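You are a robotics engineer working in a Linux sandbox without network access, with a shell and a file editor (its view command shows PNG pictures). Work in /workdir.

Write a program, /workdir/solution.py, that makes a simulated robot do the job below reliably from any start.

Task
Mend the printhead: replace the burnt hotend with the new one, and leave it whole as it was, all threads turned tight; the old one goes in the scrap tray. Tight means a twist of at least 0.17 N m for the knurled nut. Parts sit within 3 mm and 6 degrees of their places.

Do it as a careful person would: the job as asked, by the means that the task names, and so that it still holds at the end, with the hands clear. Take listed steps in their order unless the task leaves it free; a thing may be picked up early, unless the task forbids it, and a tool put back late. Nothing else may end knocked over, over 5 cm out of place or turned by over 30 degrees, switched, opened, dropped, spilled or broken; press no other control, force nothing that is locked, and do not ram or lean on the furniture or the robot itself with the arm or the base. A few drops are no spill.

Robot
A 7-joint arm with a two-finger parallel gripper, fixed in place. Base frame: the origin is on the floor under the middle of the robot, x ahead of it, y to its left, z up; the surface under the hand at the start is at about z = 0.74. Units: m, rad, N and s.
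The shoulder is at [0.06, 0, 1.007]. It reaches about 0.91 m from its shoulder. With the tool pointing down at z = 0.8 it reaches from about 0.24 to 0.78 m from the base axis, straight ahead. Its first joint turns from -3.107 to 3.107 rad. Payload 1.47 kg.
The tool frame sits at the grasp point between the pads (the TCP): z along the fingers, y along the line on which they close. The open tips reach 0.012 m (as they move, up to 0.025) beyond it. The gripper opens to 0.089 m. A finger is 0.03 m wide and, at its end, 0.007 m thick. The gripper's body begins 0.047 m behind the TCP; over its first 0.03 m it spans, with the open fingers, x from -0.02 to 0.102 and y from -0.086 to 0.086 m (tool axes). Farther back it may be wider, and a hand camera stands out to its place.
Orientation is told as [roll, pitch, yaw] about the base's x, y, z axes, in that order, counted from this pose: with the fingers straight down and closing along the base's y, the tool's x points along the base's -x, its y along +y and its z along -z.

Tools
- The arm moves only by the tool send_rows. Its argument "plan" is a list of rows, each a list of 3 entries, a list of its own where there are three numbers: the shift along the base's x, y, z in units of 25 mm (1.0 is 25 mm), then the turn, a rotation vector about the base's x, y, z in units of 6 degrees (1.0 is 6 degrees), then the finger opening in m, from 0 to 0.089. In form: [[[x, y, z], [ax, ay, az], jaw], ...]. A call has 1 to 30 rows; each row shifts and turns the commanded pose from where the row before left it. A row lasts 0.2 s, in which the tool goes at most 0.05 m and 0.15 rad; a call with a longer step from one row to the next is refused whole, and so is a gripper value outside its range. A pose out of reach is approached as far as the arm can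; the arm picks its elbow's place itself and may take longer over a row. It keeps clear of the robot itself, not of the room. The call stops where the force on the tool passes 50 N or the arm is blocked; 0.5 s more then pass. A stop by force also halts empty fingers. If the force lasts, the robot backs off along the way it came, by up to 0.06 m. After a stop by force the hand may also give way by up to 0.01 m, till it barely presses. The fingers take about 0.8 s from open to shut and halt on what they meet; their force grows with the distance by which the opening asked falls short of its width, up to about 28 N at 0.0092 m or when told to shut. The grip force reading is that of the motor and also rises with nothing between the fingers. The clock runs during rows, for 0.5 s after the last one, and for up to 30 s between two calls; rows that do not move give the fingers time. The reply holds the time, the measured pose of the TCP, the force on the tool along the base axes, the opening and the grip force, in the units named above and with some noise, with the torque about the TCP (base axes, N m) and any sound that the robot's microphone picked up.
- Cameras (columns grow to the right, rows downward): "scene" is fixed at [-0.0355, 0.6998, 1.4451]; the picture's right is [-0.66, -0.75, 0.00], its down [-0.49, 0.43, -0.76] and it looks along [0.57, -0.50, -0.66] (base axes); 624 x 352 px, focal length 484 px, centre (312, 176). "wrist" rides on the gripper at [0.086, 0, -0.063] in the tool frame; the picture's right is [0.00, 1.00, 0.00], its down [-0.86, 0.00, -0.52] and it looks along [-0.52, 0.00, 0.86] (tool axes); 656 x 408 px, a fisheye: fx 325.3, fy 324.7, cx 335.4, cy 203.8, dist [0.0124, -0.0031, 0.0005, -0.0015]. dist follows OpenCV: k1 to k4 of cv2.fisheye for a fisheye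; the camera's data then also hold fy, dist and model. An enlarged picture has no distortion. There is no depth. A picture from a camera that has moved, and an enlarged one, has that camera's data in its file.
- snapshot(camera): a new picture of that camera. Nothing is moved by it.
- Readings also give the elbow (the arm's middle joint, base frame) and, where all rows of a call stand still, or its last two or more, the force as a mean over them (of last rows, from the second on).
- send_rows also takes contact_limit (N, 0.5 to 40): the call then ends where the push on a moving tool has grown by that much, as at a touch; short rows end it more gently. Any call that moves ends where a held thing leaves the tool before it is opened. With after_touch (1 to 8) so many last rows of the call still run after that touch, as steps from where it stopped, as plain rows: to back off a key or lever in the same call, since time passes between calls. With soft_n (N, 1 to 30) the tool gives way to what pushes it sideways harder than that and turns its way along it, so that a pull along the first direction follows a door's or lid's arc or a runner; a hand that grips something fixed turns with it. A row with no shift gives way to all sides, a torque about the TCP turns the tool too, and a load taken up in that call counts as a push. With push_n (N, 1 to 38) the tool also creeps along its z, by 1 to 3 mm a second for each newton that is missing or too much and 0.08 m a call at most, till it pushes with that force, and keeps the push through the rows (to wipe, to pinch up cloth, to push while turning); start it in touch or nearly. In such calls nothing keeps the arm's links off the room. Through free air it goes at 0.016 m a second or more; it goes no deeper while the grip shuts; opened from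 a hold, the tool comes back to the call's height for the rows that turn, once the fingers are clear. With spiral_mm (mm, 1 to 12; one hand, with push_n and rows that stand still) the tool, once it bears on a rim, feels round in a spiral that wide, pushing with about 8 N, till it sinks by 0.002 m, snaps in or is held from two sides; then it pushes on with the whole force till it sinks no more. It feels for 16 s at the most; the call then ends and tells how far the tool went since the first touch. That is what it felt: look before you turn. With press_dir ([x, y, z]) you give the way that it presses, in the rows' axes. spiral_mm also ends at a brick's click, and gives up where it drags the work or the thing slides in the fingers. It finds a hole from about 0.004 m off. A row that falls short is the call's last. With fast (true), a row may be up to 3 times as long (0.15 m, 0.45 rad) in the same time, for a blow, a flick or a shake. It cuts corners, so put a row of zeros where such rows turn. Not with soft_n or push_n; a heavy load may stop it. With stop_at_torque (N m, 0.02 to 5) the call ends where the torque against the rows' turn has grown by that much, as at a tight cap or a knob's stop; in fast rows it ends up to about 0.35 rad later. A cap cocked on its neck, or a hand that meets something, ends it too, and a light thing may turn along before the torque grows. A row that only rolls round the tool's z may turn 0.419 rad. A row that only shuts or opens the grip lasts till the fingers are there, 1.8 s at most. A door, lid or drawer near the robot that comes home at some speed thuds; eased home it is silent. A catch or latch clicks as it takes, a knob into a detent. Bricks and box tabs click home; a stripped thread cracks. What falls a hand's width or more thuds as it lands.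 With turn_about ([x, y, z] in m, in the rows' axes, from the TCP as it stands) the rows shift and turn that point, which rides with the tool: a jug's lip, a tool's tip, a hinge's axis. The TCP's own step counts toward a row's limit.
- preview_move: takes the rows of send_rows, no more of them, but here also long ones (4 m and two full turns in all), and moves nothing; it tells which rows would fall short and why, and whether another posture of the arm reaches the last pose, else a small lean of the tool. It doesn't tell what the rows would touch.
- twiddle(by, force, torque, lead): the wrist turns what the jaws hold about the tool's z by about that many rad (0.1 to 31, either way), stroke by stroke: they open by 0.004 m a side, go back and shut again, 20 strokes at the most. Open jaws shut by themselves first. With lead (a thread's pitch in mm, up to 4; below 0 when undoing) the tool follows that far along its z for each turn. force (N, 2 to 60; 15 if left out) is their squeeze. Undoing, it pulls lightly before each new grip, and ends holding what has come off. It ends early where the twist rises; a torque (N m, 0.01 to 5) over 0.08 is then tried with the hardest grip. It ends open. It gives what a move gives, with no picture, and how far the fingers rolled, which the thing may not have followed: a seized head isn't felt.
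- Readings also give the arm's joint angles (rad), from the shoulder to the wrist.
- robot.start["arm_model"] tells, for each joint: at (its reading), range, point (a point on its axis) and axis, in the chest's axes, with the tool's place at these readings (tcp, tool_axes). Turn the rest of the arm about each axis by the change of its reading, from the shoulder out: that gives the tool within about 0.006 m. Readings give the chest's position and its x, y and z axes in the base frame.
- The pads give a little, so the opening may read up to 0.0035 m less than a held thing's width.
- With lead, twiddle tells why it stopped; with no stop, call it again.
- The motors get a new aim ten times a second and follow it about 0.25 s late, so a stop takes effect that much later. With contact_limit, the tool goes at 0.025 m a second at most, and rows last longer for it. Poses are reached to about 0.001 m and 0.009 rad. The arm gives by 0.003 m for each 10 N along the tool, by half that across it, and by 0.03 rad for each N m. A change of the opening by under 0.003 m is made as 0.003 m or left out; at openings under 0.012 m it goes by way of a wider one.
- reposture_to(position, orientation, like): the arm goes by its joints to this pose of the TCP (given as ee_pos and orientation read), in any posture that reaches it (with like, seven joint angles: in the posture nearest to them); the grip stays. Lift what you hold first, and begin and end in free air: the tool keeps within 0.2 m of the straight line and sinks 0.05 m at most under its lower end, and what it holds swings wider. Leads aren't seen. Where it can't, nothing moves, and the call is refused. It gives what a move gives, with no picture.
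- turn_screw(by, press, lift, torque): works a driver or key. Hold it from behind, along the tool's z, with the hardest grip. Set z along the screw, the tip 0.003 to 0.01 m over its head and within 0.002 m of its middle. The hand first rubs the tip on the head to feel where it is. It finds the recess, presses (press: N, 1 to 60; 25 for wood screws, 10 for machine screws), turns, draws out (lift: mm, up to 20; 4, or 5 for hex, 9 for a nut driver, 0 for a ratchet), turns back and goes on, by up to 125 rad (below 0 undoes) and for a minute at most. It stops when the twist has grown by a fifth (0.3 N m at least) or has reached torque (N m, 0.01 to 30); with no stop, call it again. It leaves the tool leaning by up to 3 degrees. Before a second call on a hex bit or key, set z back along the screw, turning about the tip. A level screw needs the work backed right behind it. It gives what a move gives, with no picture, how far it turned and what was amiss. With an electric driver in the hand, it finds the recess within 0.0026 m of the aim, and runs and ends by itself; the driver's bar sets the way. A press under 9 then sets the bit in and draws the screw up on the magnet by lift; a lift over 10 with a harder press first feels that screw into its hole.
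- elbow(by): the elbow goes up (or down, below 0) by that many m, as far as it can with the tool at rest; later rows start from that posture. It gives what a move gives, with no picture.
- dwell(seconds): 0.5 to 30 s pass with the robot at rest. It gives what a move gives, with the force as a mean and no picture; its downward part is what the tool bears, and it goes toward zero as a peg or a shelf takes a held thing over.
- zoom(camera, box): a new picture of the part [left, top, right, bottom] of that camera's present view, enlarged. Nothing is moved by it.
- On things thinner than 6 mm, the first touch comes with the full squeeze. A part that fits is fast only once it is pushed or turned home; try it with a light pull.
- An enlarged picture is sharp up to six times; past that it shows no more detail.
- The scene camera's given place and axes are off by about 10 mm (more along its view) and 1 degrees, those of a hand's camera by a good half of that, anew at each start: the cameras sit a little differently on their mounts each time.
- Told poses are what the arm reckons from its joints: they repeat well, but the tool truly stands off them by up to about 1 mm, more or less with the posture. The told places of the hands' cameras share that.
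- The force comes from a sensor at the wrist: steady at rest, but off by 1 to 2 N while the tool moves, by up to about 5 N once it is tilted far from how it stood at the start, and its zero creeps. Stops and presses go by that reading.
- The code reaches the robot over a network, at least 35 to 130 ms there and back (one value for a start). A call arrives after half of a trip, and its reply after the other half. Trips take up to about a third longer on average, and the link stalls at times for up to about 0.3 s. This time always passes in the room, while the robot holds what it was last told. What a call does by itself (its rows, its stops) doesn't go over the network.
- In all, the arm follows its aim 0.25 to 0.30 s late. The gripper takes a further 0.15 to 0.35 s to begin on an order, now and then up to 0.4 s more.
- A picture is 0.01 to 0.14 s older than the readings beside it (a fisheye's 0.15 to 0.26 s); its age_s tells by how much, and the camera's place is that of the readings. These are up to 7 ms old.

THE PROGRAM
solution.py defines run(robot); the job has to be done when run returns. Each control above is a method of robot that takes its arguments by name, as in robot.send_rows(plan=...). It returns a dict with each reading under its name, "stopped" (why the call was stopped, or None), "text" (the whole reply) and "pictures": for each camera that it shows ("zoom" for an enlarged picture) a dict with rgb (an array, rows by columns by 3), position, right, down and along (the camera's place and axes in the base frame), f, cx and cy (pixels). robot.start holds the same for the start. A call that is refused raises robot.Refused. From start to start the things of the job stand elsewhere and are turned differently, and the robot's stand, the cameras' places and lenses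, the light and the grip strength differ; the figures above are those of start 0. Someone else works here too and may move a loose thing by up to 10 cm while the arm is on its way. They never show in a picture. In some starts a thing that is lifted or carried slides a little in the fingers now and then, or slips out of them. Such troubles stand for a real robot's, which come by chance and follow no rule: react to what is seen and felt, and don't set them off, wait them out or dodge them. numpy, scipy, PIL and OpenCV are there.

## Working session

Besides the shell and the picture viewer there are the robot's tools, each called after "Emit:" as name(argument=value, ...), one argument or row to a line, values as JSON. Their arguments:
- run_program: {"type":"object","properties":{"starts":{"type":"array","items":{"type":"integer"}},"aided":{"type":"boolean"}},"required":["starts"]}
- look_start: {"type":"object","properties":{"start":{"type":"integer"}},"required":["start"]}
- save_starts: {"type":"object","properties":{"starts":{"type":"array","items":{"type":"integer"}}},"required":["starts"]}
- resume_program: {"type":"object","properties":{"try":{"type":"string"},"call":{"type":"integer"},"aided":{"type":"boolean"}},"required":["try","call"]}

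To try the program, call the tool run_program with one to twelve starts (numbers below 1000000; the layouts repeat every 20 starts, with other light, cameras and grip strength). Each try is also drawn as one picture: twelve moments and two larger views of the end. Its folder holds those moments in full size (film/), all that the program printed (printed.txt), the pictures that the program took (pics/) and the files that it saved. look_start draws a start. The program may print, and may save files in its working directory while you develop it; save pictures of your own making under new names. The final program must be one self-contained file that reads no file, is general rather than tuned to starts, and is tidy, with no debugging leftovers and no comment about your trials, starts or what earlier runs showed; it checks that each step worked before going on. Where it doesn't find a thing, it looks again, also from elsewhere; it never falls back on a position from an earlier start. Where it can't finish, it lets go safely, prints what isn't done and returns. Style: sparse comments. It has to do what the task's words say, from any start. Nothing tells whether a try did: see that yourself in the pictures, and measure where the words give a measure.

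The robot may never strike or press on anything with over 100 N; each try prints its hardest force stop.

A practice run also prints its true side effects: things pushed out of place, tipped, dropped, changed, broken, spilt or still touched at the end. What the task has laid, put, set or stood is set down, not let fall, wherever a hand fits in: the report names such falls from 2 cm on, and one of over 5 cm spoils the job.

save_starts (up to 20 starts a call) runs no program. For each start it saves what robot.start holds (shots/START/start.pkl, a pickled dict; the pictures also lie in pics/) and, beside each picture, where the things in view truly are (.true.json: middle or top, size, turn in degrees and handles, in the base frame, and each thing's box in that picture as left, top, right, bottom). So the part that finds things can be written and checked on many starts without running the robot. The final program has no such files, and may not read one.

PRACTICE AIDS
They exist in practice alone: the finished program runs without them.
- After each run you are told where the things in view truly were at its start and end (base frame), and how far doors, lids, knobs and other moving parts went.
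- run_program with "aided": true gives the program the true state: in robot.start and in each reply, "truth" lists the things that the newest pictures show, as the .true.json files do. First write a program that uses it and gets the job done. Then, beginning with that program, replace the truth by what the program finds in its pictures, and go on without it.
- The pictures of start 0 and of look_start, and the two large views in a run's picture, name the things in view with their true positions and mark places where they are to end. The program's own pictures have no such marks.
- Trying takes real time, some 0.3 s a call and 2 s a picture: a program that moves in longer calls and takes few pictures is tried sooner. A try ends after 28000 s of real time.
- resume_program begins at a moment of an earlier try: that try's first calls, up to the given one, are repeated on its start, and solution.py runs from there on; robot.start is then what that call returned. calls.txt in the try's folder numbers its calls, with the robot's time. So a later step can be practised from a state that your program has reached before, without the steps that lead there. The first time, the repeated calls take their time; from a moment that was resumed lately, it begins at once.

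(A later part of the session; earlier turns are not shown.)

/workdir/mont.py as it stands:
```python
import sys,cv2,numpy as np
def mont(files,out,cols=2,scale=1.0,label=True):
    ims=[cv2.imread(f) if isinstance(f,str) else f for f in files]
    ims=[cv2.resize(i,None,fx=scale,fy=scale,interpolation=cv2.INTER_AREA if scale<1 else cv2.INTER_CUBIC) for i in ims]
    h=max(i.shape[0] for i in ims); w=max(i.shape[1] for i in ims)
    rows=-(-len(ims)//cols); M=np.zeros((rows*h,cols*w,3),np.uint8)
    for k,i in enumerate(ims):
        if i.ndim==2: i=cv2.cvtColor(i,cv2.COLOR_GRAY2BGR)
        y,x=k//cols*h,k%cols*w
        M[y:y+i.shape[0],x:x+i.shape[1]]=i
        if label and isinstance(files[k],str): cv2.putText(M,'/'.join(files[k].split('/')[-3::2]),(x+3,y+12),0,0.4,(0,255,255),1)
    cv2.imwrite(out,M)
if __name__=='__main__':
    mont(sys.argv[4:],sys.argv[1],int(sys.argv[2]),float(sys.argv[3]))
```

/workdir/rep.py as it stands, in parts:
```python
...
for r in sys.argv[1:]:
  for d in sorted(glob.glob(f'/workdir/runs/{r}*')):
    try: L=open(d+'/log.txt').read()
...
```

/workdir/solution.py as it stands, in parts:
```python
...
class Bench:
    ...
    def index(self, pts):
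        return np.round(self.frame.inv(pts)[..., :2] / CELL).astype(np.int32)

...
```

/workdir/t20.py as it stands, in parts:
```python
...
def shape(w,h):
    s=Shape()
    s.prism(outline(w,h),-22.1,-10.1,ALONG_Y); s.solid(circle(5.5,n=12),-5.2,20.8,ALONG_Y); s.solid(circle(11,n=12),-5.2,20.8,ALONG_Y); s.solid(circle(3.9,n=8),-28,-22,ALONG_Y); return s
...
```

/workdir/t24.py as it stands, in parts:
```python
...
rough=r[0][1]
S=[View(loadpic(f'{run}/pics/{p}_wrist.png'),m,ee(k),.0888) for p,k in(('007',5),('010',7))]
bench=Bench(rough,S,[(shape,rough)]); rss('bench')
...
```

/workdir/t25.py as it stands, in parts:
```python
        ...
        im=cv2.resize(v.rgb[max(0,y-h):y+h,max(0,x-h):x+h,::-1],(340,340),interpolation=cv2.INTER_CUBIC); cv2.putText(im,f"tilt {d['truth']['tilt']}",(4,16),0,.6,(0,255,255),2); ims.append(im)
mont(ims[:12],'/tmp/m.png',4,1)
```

```bash
cd /workdir && md5sum solution.py final_v5.py
for s in 1054 1055 1058 1059 1061; do echo -n "$s: "; ls runs/078_start$s/pics | grep png | sed 's/_zoom.png/z/; s/_wrist.png/W/' | tail -n +24 | tr '\n' ' '; echo; done
cat > /tmp/strip.py <<'E'
import cv2, glob, sys
sys.path.insert(0,'/workdir')
from mont import mont
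def strip(rows, out, n=7, size=215):
    ims=[]
    for s, picks in rows:
        fs=sorted(glob.glob(f'/workdir/runs/078_start{s}/pics/*.png'))
        for k in picks:
            f=fs[k]; im=cv2.imread(f); z=size/im.shape[0]
            im=cv2.resize(im,None,fx=z,fy=z,interpolation=cv2.INTER_AREA)
            if im.shape[1]>size: a=(im.shape[1]-size)//2; im=im[:,a:a+size].copy()
            cv2.putText(im,f"{s}/{f.split('/')[-1][:3]}",(3,13),0,0.45,(0,255,255),1); ims.append(im)
    mont(ims,out,n)
def ws(s): return [k for k,f in enumerate(sorted(glob.glob(f'/workdir/runs/078_start{s}/pics/*.png'))) if 'wrist' in f]
if __name__=='__main__':
    rows=[]
    for s,j in ((1054,9),(1058,9),(1061,9)):
        k=ws(s)[j]; rows.append((s,range(k-4,k+3)))
    rows.insert(1,(1054,range(ws(1054)[9]+3,ws(1054)[9]+10)))
    strip(rows,'/tmp/m.png')
    k=ws(1059)[7]
    strip([(1059,range(k,k+28))],'/tmp/m2.png')
E
python3 /tmp/strip.py
```

```text
7dc7367bdee0e2781b371bcc01166115  solution.py
7dc7367bdee0e2781b371bcc01166115  final_v5.py
1054: 304z 307z 317z 318W 326z 329z 335z 336W 344z 347z 349z 352z 363z 364z 370z 373z 376z 382z 388z 392z 395z 405z 415z 418z 421z 432z 442z 445z 448z 455z 467z 470z 473z 486W 489z 491z 494z 497z 500z 506W 512z 515z 525W 533z 536z 546z 556z 595z 633z 666z 670z 673z 683z 694z 733z 773z 809z 
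1055: 314z 317z 322z 323W 331z 334z 345z 346W 353z 356z 358z 362z 372z 373z 380z 383z 386z 398z 408z 410z 413z 424z 434z 436z 439z 450z 460z 462z 465z 475z 486z 488z 491z 501z 512z 514z 517z 527z 537z 540z 543z 548z 559z 563z 566z 577z 586z 589z 593z 601z 612z 615z 618z 629z 639z 677z 713z 744z 748z 752z 757z 768z 808z 845z 904z 917z 
1058: 310z 313z 324z 325W 332z 335z 345z 346W 353z 356z 358z 362z 372z 373z 380z 382z 385W 388z 390z 392z 395z 398z 401z 412z 422z 424z 427z 434z 444z 447z 450z 460z 469z 472z 475z 487z 496z 499z 502z 512z 524z 527z 530z 537z 546z 590z 631z 665z 669z 672z 681z 687z 730z 769z 800z 
1059: 314z 317z 328z 329W 336z 340z 348W 351z 353z 357z 360z 370z 371W 379z 382z 384z 387z 397z 398z 405z 407z 410W 413z 415z 419z 422z 433W 440z 443z 454z 461z 465z 468z 478z 488z 490z 494z 504z 517z 520z 523z 534z 543z 547z 550z 560z 571z 575z 578z 588z 597z 636z 676z 711z 716z 719z 729z 739z 781z 818z 861z 
1061: 315z 318z 327z 328W 335z 339z 345z 346W 354z 357z 359z 362z 370z 371z 378z 380z 383z 389z 399z 401z 404W 407z 410z 413z 416z 427z 437z 440z 443z 449z 459z 462z 465z 471z 482z 486z 489z 499z 509z 548z 587z 620z 624z 628z 635z 645z 687z 723z 754z 
```

View /tmp/m.png

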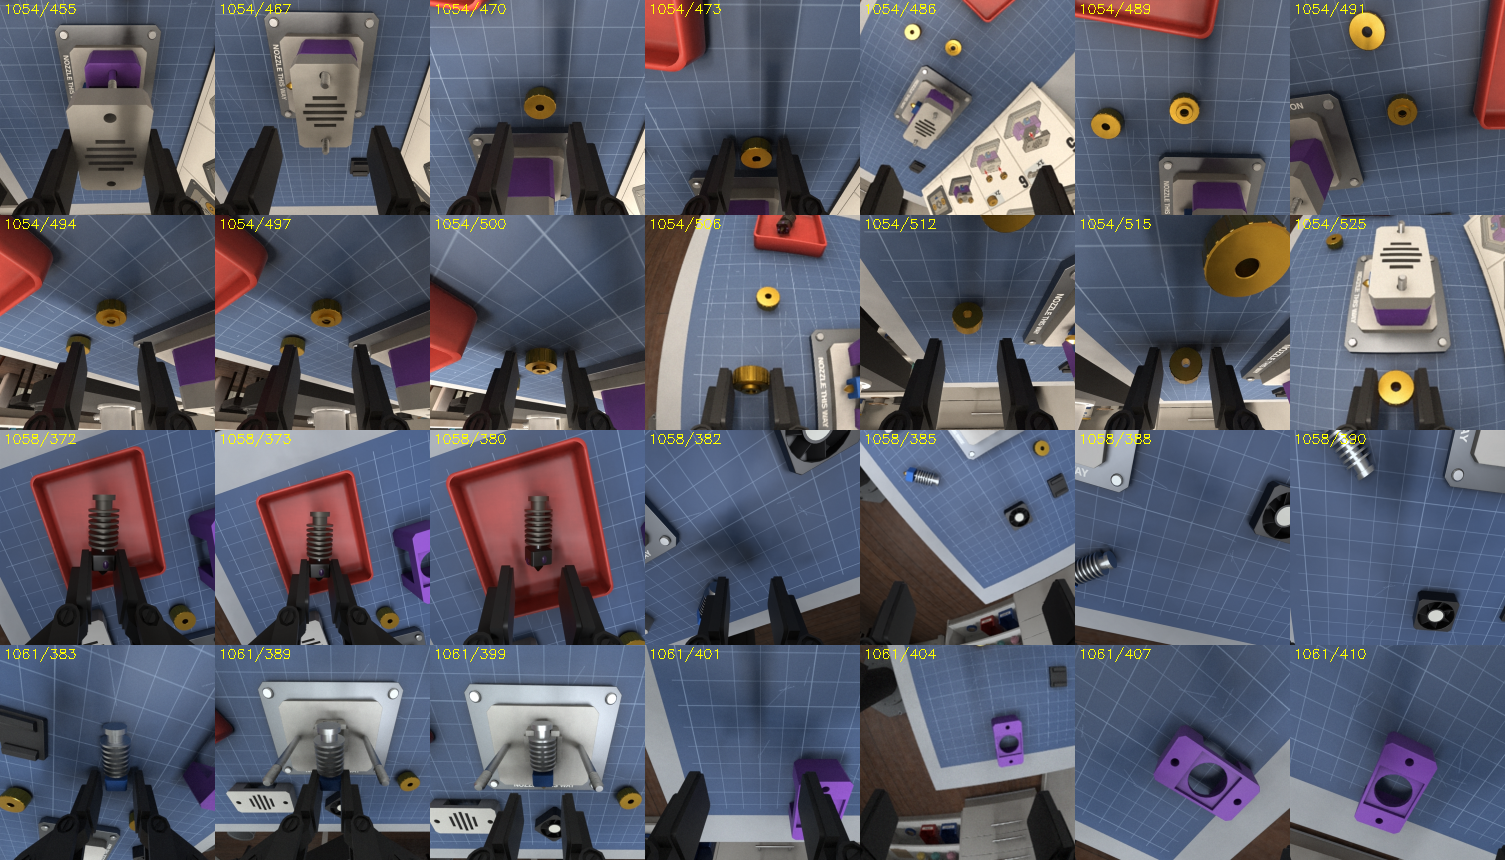

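View /tmp/m2.png

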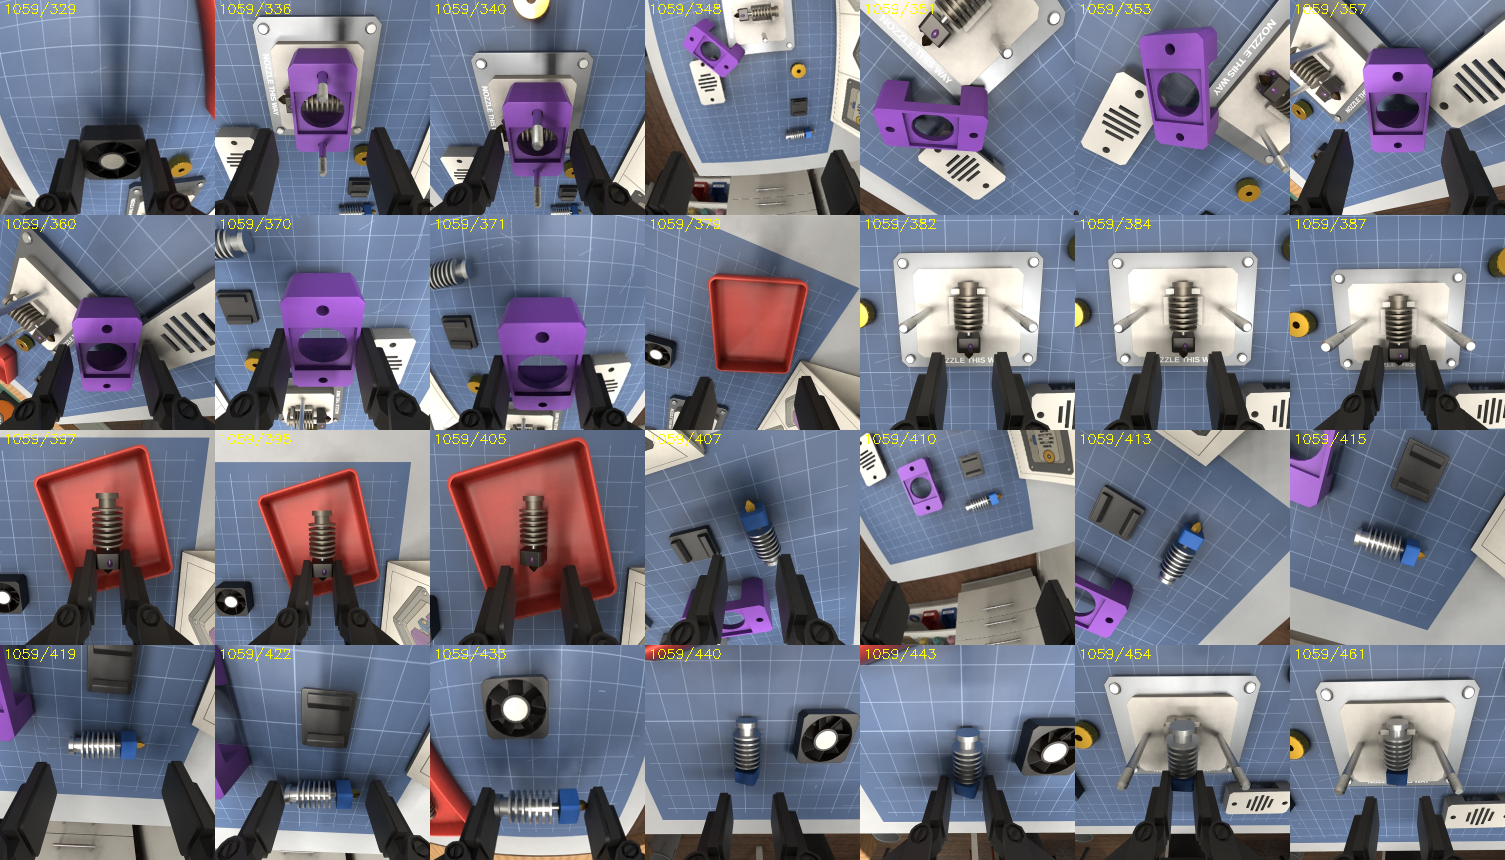

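```bash
cd /workdir && python3 - <<'E'
import sys, glob
sys.path.insert(0,'/tmp')
from strip import strip
fs=[f.split('/')[-1][:3] for f in sorted(glob.glob('/workdir/runs/078_start1055/pics/*.png'))]
strip([(1055,[fs.index(n) for n in '398 408 434 460 486 512 537 559 577 586 601 612 629 639'.split()])],'/tmp/m.png')
E
md5sum solution.py runs/078_start1055/solution.py
```

```text
7dc7367bdee0e2781b371bcc01166115  solution.py
7dc7367bdee0e2781b371bcc01166115  runs/078_start1055/solution.py
```

View /tmp/m.png

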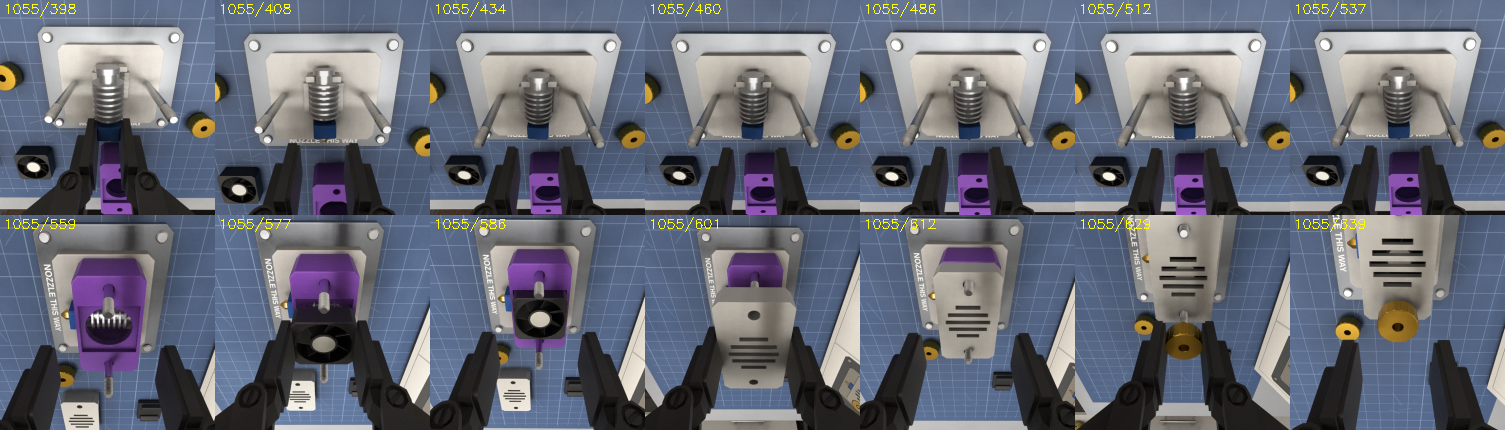

